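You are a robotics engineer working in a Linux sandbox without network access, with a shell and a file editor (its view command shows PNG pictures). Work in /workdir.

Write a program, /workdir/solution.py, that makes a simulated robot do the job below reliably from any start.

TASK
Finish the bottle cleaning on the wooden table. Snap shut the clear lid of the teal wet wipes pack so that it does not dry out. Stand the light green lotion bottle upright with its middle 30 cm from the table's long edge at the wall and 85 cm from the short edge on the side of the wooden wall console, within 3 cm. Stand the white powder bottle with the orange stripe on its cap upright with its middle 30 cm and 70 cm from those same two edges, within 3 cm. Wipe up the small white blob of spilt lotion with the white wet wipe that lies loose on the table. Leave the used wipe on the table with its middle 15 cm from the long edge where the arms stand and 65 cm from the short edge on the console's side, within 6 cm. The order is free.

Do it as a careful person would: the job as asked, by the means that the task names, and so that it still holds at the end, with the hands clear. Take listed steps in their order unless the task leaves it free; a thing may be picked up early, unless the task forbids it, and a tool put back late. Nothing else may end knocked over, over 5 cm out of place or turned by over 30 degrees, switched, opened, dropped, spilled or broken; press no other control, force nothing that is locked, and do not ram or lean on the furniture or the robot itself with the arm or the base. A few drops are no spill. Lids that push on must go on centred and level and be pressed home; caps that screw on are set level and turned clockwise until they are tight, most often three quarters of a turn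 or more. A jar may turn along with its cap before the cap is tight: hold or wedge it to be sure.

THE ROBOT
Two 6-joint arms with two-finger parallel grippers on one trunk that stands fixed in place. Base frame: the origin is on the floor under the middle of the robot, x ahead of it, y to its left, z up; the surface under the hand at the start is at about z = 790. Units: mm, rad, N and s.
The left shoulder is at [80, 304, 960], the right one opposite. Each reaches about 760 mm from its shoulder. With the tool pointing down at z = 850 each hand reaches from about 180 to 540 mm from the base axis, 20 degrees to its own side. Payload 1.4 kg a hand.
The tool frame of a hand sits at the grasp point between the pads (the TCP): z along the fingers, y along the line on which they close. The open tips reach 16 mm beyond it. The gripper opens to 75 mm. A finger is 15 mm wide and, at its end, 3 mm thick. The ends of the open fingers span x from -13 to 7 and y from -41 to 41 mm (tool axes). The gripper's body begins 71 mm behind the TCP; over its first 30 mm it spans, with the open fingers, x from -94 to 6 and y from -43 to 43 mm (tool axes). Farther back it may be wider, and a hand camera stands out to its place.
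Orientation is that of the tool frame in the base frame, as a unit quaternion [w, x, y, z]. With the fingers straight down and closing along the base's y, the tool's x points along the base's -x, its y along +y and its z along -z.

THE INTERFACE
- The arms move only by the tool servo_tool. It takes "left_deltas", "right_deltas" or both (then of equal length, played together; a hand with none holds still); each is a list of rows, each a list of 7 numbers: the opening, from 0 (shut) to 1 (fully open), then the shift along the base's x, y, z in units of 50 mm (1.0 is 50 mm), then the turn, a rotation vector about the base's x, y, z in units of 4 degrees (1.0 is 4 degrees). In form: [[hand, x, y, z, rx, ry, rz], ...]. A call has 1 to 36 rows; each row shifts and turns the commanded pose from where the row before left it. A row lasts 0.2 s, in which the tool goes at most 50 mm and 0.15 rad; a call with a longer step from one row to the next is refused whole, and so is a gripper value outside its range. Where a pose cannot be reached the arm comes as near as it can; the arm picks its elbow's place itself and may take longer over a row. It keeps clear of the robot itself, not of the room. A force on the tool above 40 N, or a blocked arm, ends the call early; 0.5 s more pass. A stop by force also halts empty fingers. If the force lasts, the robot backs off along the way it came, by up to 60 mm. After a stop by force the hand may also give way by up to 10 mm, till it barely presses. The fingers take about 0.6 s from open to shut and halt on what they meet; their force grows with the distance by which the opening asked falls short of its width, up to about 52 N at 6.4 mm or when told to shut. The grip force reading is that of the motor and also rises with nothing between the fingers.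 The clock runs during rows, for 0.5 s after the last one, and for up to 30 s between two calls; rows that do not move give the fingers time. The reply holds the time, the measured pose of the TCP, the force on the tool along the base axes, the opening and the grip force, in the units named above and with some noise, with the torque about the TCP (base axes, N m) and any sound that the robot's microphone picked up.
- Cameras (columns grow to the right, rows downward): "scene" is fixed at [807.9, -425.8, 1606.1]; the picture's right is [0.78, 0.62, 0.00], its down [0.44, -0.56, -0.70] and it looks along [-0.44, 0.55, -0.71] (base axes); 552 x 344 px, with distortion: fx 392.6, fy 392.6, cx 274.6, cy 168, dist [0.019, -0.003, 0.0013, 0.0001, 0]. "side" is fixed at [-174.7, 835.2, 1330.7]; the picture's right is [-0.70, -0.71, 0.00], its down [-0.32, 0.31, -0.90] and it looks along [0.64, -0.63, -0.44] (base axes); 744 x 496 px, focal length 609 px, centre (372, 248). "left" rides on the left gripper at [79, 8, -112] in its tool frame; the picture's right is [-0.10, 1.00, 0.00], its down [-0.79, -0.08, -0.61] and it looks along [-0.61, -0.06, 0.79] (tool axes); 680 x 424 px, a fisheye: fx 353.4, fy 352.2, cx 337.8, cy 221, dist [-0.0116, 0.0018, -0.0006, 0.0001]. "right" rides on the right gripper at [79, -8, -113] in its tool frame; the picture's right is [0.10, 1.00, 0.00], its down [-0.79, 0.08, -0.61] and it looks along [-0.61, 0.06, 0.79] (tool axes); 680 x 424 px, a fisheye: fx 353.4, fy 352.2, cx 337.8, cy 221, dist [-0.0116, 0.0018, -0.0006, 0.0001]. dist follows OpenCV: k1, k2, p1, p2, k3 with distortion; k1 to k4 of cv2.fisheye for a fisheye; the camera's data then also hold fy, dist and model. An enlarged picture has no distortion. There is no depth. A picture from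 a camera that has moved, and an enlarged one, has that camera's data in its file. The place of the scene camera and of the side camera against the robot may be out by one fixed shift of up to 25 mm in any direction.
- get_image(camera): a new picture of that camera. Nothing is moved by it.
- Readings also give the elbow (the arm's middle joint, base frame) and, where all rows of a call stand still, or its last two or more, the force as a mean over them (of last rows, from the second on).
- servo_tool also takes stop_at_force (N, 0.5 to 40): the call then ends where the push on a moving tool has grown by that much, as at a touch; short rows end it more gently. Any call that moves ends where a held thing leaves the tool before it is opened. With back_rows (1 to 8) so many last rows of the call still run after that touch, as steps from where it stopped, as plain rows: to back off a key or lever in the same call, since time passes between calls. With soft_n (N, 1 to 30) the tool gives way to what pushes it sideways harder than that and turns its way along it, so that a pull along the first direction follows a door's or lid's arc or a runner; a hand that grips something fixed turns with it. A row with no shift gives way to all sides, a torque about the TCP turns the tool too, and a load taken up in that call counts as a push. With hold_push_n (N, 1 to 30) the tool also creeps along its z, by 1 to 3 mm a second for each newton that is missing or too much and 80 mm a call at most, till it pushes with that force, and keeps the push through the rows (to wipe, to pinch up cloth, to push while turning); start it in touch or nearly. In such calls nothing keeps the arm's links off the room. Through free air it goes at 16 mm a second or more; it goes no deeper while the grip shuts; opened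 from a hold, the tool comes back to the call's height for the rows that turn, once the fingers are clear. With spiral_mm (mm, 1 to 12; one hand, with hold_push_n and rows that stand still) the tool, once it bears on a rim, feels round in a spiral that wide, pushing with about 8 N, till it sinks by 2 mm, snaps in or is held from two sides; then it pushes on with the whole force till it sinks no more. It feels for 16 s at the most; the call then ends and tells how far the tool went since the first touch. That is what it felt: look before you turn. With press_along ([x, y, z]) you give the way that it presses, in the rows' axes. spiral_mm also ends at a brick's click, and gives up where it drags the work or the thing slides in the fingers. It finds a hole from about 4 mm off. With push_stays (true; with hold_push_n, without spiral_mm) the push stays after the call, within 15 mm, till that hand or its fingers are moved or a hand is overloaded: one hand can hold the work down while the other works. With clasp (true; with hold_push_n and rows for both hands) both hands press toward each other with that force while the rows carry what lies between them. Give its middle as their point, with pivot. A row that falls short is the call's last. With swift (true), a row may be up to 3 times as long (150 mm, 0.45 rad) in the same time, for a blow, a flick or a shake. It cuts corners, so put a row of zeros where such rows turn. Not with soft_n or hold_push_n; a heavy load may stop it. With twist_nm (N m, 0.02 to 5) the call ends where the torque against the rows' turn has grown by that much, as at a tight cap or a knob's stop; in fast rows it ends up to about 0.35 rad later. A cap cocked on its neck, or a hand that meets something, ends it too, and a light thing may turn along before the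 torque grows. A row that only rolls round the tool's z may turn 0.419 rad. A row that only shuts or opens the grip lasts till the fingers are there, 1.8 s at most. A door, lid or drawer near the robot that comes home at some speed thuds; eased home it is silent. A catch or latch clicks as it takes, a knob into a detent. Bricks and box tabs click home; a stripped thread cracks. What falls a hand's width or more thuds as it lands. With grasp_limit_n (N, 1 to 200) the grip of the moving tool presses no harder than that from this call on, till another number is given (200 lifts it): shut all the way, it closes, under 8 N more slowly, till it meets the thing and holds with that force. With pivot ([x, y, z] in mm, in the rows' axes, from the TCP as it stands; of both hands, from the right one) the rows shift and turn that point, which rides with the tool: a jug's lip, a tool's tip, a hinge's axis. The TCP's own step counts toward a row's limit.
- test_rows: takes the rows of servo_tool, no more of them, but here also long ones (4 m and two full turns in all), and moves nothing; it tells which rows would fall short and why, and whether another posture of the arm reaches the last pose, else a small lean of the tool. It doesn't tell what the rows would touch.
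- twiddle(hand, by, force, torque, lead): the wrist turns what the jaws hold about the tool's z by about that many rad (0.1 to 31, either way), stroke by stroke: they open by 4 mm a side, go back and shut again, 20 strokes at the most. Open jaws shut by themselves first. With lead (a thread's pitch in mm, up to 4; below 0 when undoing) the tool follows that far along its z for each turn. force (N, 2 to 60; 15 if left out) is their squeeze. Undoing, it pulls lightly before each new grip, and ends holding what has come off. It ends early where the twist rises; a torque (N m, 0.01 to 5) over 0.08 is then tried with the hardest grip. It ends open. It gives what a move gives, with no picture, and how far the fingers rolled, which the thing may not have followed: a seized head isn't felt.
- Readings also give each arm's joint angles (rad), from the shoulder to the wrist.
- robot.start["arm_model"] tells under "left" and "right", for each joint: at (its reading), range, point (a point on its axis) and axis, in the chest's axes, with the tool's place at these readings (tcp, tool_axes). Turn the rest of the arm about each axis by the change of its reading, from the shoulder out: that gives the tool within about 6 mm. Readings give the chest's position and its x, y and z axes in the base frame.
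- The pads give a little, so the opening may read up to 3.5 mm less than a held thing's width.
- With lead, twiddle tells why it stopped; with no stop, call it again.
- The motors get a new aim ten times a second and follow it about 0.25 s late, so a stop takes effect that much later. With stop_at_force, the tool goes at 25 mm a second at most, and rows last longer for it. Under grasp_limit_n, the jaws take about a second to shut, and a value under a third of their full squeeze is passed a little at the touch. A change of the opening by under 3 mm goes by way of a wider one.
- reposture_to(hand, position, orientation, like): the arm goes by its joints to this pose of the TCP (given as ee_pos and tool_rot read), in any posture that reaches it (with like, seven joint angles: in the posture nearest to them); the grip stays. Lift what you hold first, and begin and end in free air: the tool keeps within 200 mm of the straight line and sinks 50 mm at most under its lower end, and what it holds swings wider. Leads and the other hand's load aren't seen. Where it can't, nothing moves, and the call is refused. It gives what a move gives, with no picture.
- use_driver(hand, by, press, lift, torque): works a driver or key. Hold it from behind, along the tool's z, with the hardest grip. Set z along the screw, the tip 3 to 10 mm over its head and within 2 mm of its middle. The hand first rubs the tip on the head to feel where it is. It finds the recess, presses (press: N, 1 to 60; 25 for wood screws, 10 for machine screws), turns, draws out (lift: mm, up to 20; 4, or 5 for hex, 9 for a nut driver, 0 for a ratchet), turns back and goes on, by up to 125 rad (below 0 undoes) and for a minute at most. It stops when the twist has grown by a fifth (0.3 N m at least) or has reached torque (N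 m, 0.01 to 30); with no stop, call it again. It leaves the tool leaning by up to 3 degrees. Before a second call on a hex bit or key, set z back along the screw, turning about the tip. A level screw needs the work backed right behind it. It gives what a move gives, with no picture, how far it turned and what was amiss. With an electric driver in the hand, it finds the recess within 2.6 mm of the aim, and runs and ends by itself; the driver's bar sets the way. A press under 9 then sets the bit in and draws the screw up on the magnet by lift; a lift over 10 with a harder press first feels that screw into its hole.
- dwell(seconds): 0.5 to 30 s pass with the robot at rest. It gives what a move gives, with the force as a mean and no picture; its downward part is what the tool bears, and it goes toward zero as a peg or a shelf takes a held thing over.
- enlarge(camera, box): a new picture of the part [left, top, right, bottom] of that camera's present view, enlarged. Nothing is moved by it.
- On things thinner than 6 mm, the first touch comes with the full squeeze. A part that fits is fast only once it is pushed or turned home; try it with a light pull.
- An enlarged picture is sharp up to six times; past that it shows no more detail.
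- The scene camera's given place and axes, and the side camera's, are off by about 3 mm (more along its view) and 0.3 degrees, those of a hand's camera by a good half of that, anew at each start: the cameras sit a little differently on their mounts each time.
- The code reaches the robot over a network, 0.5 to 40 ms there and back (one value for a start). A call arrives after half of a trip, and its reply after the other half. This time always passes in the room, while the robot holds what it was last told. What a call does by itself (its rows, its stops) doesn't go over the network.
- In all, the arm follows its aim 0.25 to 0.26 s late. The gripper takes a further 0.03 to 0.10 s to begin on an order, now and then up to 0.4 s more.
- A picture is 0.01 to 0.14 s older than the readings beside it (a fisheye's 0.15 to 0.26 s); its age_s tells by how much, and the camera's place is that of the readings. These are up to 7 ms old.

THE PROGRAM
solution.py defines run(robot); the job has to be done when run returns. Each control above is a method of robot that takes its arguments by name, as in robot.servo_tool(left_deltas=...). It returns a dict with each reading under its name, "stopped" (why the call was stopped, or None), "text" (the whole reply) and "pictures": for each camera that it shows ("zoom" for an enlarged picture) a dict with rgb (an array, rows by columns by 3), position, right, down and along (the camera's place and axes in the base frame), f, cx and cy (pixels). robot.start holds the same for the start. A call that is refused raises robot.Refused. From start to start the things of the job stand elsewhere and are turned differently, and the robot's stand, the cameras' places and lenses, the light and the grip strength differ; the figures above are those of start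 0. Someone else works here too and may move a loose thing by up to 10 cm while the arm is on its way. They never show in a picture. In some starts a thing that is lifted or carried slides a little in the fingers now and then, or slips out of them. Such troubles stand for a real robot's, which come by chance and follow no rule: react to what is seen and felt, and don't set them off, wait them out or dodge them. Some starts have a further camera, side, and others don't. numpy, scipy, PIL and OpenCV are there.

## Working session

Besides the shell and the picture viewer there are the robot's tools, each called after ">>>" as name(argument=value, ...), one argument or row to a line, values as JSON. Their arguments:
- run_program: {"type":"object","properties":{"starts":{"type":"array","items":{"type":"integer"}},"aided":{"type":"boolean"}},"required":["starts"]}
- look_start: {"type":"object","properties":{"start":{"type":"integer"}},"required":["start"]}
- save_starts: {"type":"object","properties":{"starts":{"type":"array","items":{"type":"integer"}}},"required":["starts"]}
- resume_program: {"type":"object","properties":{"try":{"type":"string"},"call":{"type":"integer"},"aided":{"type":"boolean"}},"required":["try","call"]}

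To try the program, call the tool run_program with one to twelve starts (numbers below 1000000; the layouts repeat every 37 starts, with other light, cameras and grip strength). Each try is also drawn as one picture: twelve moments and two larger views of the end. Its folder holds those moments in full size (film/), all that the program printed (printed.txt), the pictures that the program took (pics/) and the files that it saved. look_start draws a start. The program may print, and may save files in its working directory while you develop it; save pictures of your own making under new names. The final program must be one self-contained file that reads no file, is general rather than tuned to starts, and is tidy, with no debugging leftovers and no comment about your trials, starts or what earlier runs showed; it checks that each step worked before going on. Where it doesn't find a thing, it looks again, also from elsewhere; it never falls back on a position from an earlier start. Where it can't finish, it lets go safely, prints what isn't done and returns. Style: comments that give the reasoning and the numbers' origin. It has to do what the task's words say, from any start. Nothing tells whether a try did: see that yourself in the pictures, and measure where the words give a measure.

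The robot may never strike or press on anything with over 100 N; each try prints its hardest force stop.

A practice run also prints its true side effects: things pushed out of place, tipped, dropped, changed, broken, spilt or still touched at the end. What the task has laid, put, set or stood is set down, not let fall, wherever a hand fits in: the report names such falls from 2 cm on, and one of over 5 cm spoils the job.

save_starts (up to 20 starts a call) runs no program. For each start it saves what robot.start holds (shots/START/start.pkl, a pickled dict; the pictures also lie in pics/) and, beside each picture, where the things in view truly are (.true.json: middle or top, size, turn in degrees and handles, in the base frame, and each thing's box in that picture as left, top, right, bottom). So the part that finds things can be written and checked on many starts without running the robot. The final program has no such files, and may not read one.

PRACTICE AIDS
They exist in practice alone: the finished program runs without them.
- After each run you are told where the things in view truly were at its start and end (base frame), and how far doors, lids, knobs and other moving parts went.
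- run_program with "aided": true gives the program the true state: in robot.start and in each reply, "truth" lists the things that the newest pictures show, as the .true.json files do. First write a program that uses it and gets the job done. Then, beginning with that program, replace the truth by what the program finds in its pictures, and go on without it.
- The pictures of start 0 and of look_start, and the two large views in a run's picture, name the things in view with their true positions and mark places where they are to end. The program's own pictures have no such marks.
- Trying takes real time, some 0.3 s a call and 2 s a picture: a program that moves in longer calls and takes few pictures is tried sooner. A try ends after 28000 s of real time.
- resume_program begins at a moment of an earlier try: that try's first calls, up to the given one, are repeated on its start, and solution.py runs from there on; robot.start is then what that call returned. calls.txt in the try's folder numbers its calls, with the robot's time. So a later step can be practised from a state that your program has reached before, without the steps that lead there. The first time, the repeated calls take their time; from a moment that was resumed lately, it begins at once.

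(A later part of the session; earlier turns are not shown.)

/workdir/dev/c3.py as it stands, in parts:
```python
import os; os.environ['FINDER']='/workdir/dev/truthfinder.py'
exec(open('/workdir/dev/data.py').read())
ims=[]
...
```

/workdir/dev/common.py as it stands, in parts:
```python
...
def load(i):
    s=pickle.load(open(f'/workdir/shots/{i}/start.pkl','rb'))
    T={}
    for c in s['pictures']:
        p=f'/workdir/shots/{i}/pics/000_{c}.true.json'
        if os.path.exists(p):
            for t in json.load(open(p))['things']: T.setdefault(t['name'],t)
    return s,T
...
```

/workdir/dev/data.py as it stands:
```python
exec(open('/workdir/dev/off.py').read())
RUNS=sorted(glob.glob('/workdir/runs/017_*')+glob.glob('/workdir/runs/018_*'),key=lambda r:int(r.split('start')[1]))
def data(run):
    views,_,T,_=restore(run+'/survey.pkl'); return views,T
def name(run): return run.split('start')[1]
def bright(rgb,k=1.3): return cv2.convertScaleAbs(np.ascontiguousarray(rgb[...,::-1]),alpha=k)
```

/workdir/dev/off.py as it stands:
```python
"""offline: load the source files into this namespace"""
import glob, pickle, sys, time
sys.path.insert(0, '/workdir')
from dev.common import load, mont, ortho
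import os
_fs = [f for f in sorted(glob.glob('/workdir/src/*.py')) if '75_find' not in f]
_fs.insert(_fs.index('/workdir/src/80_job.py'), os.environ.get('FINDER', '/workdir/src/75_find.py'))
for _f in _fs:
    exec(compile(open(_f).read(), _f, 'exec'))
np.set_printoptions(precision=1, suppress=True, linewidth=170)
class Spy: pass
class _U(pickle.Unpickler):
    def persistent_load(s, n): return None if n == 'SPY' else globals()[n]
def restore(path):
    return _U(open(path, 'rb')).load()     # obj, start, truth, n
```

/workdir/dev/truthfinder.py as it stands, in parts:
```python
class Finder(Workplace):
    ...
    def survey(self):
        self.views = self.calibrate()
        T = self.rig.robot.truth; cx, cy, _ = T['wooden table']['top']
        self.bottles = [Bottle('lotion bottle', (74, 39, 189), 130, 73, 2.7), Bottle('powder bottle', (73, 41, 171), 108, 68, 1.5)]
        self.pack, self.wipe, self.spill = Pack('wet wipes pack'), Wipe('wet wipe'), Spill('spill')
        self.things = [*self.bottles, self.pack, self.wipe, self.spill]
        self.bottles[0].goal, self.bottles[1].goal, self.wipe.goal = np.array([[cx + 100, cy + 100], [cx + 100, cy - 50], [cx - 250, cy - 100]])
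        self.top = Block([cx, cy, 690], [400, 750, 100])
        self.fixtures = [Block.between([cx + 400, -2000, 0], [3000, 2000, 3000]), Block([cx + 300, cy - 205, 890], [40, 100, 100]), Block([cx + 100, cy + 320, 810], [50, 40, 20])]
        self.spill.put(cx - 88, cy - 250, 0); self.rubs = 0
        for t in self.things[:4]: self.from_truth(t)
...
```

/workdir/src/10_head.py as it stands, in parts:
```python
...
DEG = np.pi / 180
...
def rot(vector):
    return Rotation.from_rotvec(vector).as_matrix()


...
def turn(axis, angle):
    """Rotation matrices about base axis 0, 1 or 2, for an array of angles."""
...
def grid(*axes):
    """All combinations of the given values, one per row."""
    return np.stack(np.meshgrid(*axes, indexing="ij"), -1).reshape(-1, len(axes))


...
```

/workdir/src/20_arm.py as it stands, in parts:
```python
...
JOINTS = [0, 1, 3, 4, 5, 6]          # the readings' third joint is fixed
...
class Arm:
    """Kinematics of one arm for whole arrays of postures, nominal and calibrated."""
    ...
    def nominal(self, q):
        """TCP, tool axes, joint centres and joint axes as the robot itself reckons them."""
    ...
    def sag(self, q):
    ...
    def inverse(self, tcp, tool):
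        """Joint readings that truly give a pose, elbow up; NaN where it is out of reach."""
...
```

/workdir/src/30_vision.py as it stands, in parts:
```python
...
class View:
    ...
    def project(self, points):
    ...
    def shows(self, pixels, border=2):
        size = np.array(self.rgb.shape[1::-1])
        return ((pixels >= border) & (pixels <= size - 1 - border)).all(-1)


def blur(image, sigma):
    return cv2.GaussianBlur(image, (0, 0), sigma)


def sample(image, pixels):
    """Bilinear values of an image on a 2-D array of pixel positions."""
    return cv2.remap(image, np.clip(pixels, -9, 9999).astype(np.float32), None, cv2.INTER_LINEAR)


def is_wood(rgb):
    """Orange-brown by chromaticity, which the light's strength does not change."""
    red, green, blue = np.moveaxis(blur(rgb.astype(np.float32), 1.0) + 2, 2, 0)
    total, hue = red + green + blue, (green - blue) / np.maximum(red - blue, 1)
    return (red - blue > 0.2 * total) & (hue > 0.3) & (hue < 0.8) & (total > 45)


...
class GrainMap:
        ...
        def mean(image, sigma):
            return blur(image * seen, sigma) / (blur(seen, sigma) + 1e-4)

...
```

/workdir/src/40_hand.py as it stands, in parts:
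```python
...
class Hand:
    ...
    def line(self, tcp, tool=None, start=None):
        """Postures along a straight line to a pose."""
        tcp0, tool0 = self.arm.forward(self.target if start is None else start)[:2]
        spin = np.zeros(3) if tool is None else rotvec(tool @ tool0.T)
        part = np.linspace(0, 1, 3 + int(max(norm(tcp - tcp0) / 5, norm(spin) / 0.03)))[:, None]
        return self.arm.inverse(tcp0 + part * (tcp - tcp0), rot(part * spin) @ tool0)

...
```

View /workdir/dev/m0.png

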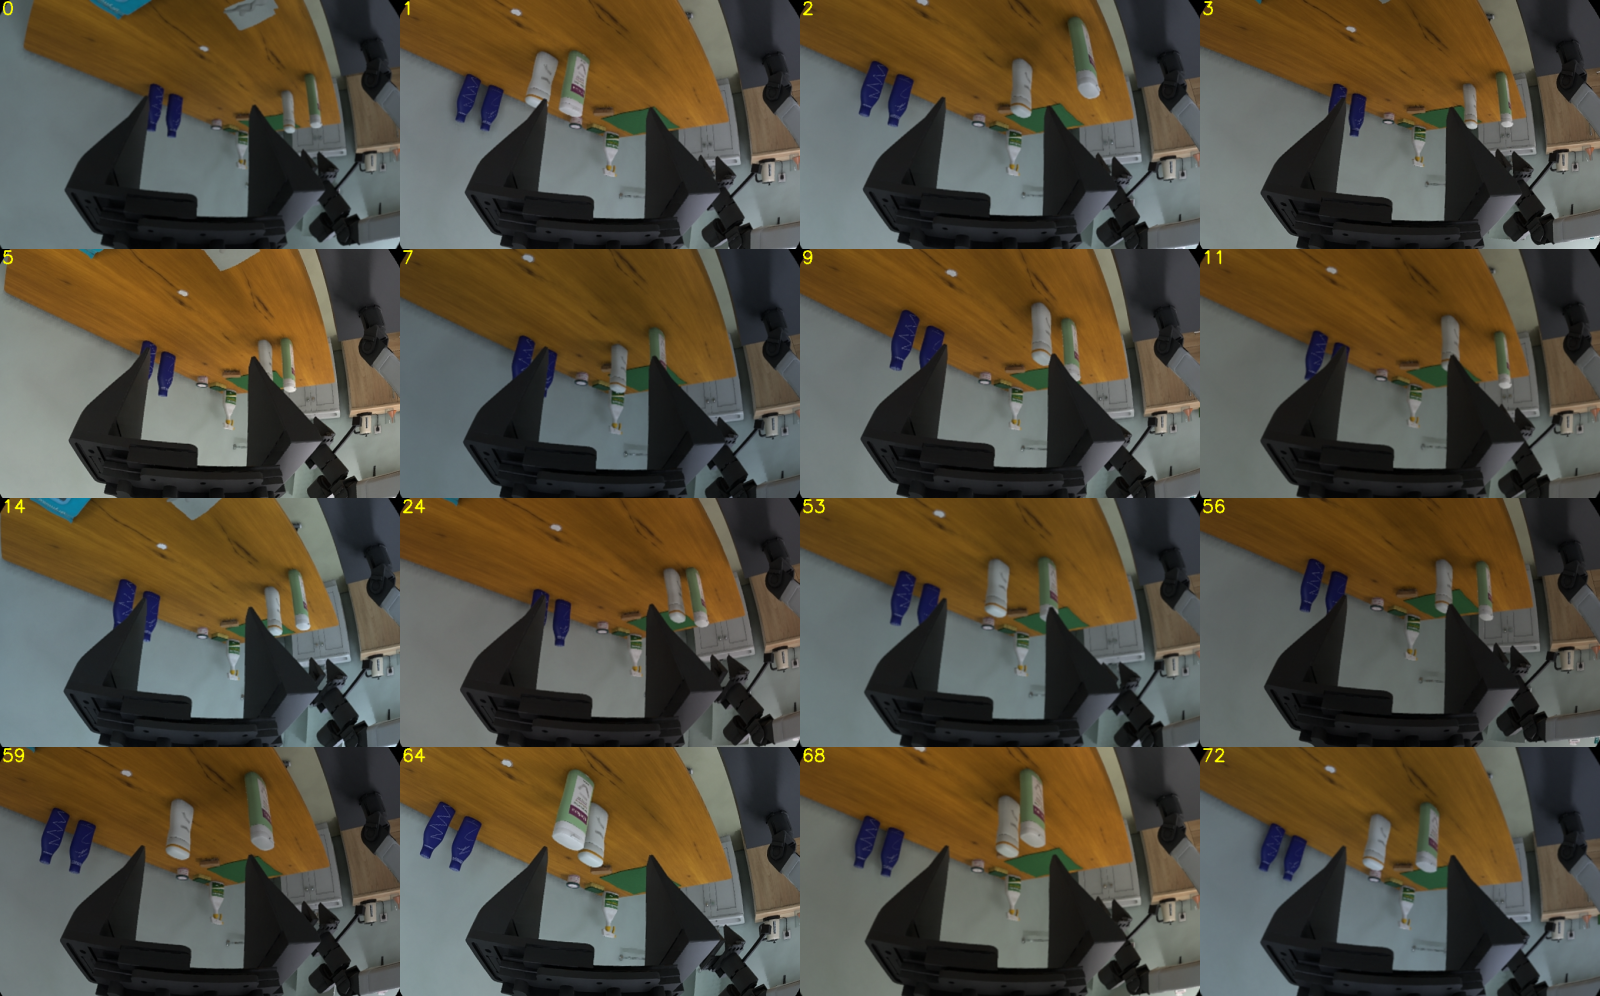

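View /workdir/dev/m1.png

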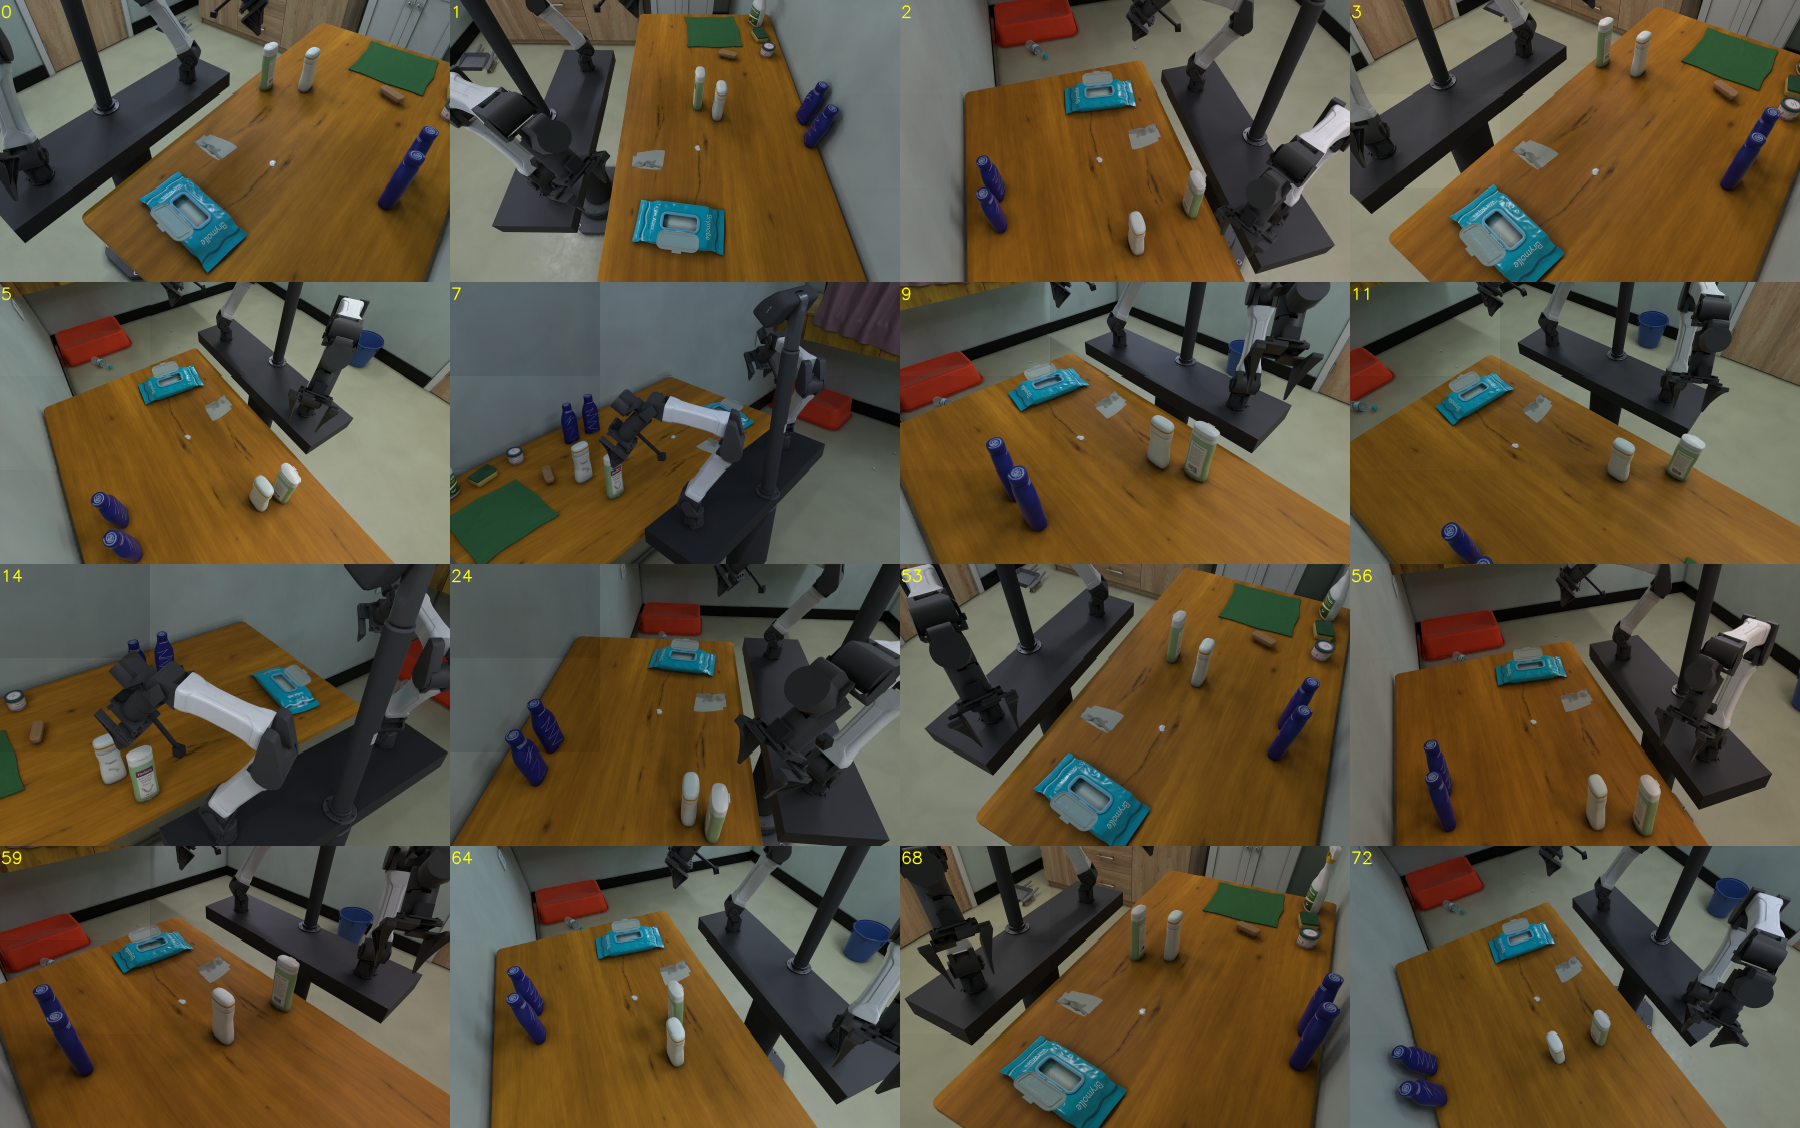

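```bash
cd /workdir
cat > dev/c4.py <<'EOF'
import os; os.environ['FINDER']='/workdir/dev/truthfinder.py'
exec(open('/workdir/dev/off.py').read())
s,log=pickle.load(open('runs/017_start2/log.pkl','rb')); arm=Arm(s,'left'); print(arm.limits.T/DEG)
cmd=arm.nominal(np.array(s['left_joint angles'])[JOINTS])[:2]
for k,(n,a,r) in enumerate(log):
    if n=='servo_tool' and 'left_deltas' in a:
        for row in a['left_deltas']: cmd=cmd[0]+np.array(row[1:4])*50, rot(np.array(row[4:])*4*DEG)@cmd[1]
        q=arm.inverse(*cmd); q=q+arm.sag(q)
        if k>len(log)-16: print(k,len(a['left_deltas']),'cmd',q/DEG,'read',np.array(r['left_joint angles'])[JOINTS]/DEG,r['left_width'],r['left_ft_force'],[l for l in r['text'].splitlines() if 'reach' in l or 'short' in l])
EOF
python3 dev/c4.py
```

```text
[[-148.  -88.    2.  -88.    2. -118.]
 [ 173.  118.  175.   88.  178.  118.]]
97 1 cmd [ -2.   49.   57.2  10.7  57.5 -18.5] read [ -2.3  49.6  58.4  12.6  57.4 -19.1] 37.1 [-8.5, -0.8, -3.5] []
99 2 cmd [ -2.   49.1  57.2  11.   57.9 -19.1] read [ -2.3  49.6  58.4  13.1  57.8 -19.1] 37.1 [-8.5, -0.3, -3.4] []
100 7 cmd [ -2.   50.   62.1   5.4  57.8 -19.1] read [ -2.2  50.4  62.    8.2  57.9 -19.1] 37.1 [1.2, 0.5, -0.7] []
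102 1 cmd [ -2.   50.   62.1   5.4  57.8 -19.1] read [ -2.2  50.4  62.    8.1  57.9 -19.1] 37.1 [0.4, -1.1, 0.0] []
104 4 cmd [ -2.   51.7  63.2   9.   58.7 -19.1] read [ -2.3  50.6  62.1   7.8  57.9 -19.3] 37.1 [3.7, 0.2, 4.1] []
105 8 cmd [ -2.   51.7  63.2   9.   58.7 -19.1] read [ -2.3  50.5  62.1   7.8  57.9 -19.2] 37.1 [-1.0, -0.3, -0.5] ["left hand out of reach, approached as far as the arm can: row 1 (row 1: the arm can't take that pose from this posture; short by 0.0 mm and 0.052 rad)"]
106 1 cmd [ -2.   51.7  63.2   9.   58.7 -19.1] read [ -2.3  50.5  62.1   7.9  57.9 -19.2] 75.2 [0.3, -0.2, 1.2] []
```

```bash
cd /workdir
cat > dev/c5.py <<'EOF'
import os; os.environ['FINDER']='/workdir/dev/truthfinder.py'
exec(open('/workdir/dev/data.py').read())
import matplotlib; matplotlib.use('Agg'); import matplotlib.pyplot as plt
# frame offset by blob, colours on known surfaces, carved pack
S={k:[] for k in('wood','blob','wipe','lotion','powder','pack','lid','wall','mat')}; vols=[]; OFF={}
for run in RUNS:
    V,T=data(run); cx,cy,_=T['wooden table']['top']
    cells=grid(np.arange(-40,40.),np.arange(-40,40.),[1]).reshape(80,80,3)+[cx-80,cy-250,790]; out=[]
    for v in V:
        px=v.project(cells)
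        if not v.shows(px).all(): continue
        im=sample(v.rgb,px).astype(float); m=(im[...,2]>0.7*im[...,0])&(im.sum(2)>220)
        if 200<m.sum()<900: out.append(cells[m].mean(0)[:2]-[cx-80,cy-250])
    off=np.append(np.median(out,0),0); OFF[name(run)]=off
    pk=T['wet wipes pack']; Rk=turn(2,pk['yaw']*DEG); ck=np.array([*pk['centre'][:2],790])+off
    loc=grid(np.arange(-160,161,3.),np.arange(-90,91,3.),np.arange(1,60,4.)).reshape(107,-1,3); carved=0
    for v in V:
        w=is_wood(v.rgb); carved=carved+(sample(np.float32(w),v.project(loc@Rk.T+ck))>.6)
        if w.mean()<.05: continue
        light=np.median(v.rgb[w][:,0]); img=blur(v.rgb.astype(np.float32),.8)+2
        P={'blob':grid([-4,0,4],[-4,0,4],[1])+[cx-80,cy-250,790]+off,'wipe':grid([-35,0,35],[-20,0,20],[4])+[*T['wet wipe']['centre'][:2],790]+off,
           'lotion':grid([-10,10],[-28,28],[20,60,100,140])+[*T['lotion bottle']['centre'][:2],790]+off,'powder':grid([-10,10],[-20,20],[15,50,90,125])+[*T['powder bottle']['centre'][:2],790]+off,
           'pack':grid([-120,-90,90,120],[-40,0,40],[25])@Rk.T+ck,'lid':grid([-30,0,30],[-55,-80],[56])@Rk.T+ck,'wood':grid([-300,-100,200],[-150,50,200],[0])+[cx,cy,790],'wall':grid([400],[-600,-400,300],[60])+[cx,cy,790],'mat':grid([100,200],[500],[2])+[cx,cy,790]}
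        for k,p in P.items():
            px=v.project(p); ok=v.shows(px)
            if v.model=='fisheye': ok&=px[:,1]<155
            S[k]+=list(sample(img,px[None])[0][ok]/light)
    vols.append((carved==0).reshape(107,61,15))
pickle.dump(OFF,open('dev/off.pkl','wb')); print(np.array(list(OFF.values())).T[:2])
fig,ax=plt.subplots(1,3,figsize=(20,7))
for k,c in S.items():
    c=np.array(c); ax[0].plot(np.log(c[:,1]/c[:,0]),np.log(c[:,2]/c[:,1]),'.',ms=2,label=k); ax[1].plot(np.log(c[:,2]/c[:,0]),c[:,1],'.',ms=2)
ax[0].legend(markerscale=8); ax[0].grid(); ax[1].grid(); ax[0].set_xlabel('log g/r'); ax[0].set_ylabel('log b/g'); ax[1].set_xlabel('log b/r'); ax[1].set_ylabel('g/light')
vol=np.mean(vols,0)>.8; plt.colorbar(ax[2].imshow(np.where(vol.any(2),(vol*np.arange(1,60,4.)).max(2),np.nan),extent=(-91,91,161,-161)))
plt.tight_layout(); plt.savefig('dev/m0.png',dpi=85)
for k in range(0,15): 
    xs=np.flatnonzero(vol[:,30,k]); ys=np.flatnonzero(vol[20,:,k]); y2=np.flatnonzero(vol[53,:,k]); y3=np.flatnonzero(vol[9,:,k])
    print(1+4*k,*[(a[[0,-1]]*3-o) if len(a) else '-' for a,o in((xs,160),(ys,90),(y2,90),(y3,90))])
EOF
python3 dev/c5.py
```

```text
Traceback (most recent call last):
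  File "/workdir/dev/c5.py", line 3, in <module>
    import matplotlib; matplotlib.use('Agg'); import matplotlib.pyplot as plt
    ^^^^^^^^^^^^^^^^^
ModuleNotFoundError: No module named 'matplotlib'
```

View /workdir/dev/m0.png

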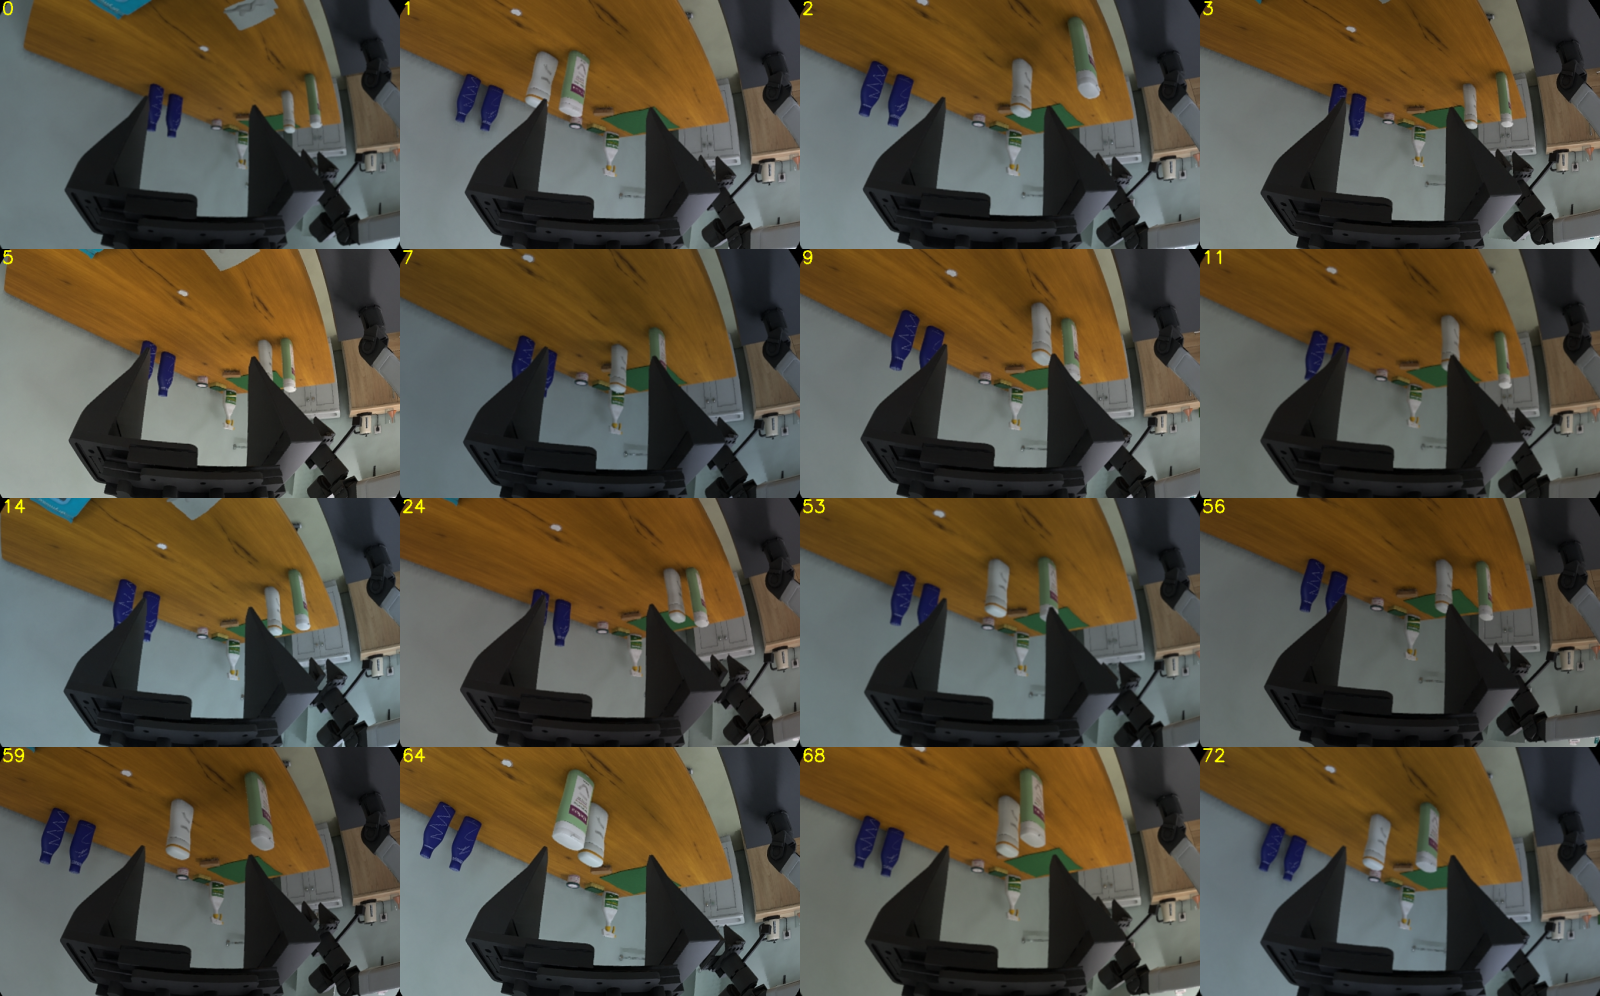

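```bash
cd /workdir; python3 - <<'EOF'
s=open('dev/c5.py').read()
s=s.replace("import matplotlib; matplotlib.use('Agg'); import matplotlib.pyplot as plt\n","")
a=s.index("fig,ax=");b=s.index("for k in range(0,15)")
s=s[:a]+'''COL=dict(wood=(0,110,220),blob=(255,0,255),wipe=(0,0,0),lotion=(0,200,0),powder=(0,0,255),pack=(200,160,0),lid=(255,0,0),wall=(160,160,160),mat=(0,90,0))
im=np.full((600,1500,3),255,np.uint8)
A=lambda x,y:(int(250+x*250),int(300-y*250)); B=lambda x,y:(int(1000+x*120),int(590-y*280))
for t in np.arange(-1,1.6,.25): cv2.line(im,A(t,-2),A(t,2),(225,)*3); cv2.line(im,A(-1,t),A(1.8,t),(225,)*3); cv2.putText(im,'%g'%t,A(t,-1.15),0,.35,0); cv2.putText(im,'%g'%t,A(-1,t),0,.35,0)
for t in np.arange(0,2.1,.25): cv2.line(im,B(-2.2,t),B(2,t),(225,)*3); cv2.putText(im,'%g'%t,B(2,t),0,.35,0)
for t in np.arange(-2,2.1,.5): cv2.line(im,B(t,0),B(t,2),(225,)*3); cv2.putText(im,'%g'%t,B(t,0),0,.35,0)
for n,(k,c) in enumerate(S.items()):
    c=np.array(c); c=c[np.random.permutation(len(c))[:1500]]; cv2.putText(im,k,(600,20+18*n),0,.5,COL[k])
    for r,g,b in c: cv2.circle(im,A(np.log(g/r),np.log(b/g)),1,COL[k],-1); cv2.circle(im,B(np.log(b/r),g),1,COL[k],-1)
vol=np.mean(vols,0)>.8; H=cv2.applyColorMap(np.uint8((vol*np.arange(1,60,4.)).max(2)*4),cv2.COLORMAP_JET); im[:428,1256:]=cv2.resize(H,None,fx=4,fy=4,interpolation=0)
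cv2.imwrite('dev/m0.png',im)
'''+s[b:]
open('dev/c5.py','w').write(s)
EOF
python3 dev/c5.py
```

```text
[[ 8.4 -9.3 -8.8  9.4  7.2 -8.6  7.1 -9.5 -1.4  1.8  5.6  4.  -3.6 -5.5 -6.3 -1.8]
 [-0.9 -0.6  0.1  1.  -3.2 -2.3 -5.7 -0.2 -1.  -2.4 -3.9  0.9 -1.2 -8.9  3.4 -4.1]]
1 [-142  125] [-66  51] [-75  60] [-69  60]
5 [-145  128] [-66  57] [-75  63] [-69  66]
9 [-145  143] [-66  60] [-78  69] [-72  69]
13 [-142  137] [-69  66] [-78  69] [-72  69]
17 [-139  134] [-69  66] [-81  72] [-72  69]
21 [-136  125] [-69  66] [-81  72] [-66  66]
25 [-133  119] [-66  66] [-84  69] [-60  63]
29 [-133  113] [-60  63] [-84  69] [-51  57]
33 [-130  107] [-54  57] [-84  66] [-39 -21]
37 [-127   98] [-45  54] [-87  66] -
41 [-124   92] [-36  54] [-90  60] -
45 [-124   83] [-27  48] [-90  57] -
49 [-109   77] [-21  45] [-90  54] -
53 [-106   68] [-9 42] [-90  51] -
57 [-100   59] [-3 39] [-90  48] -
```

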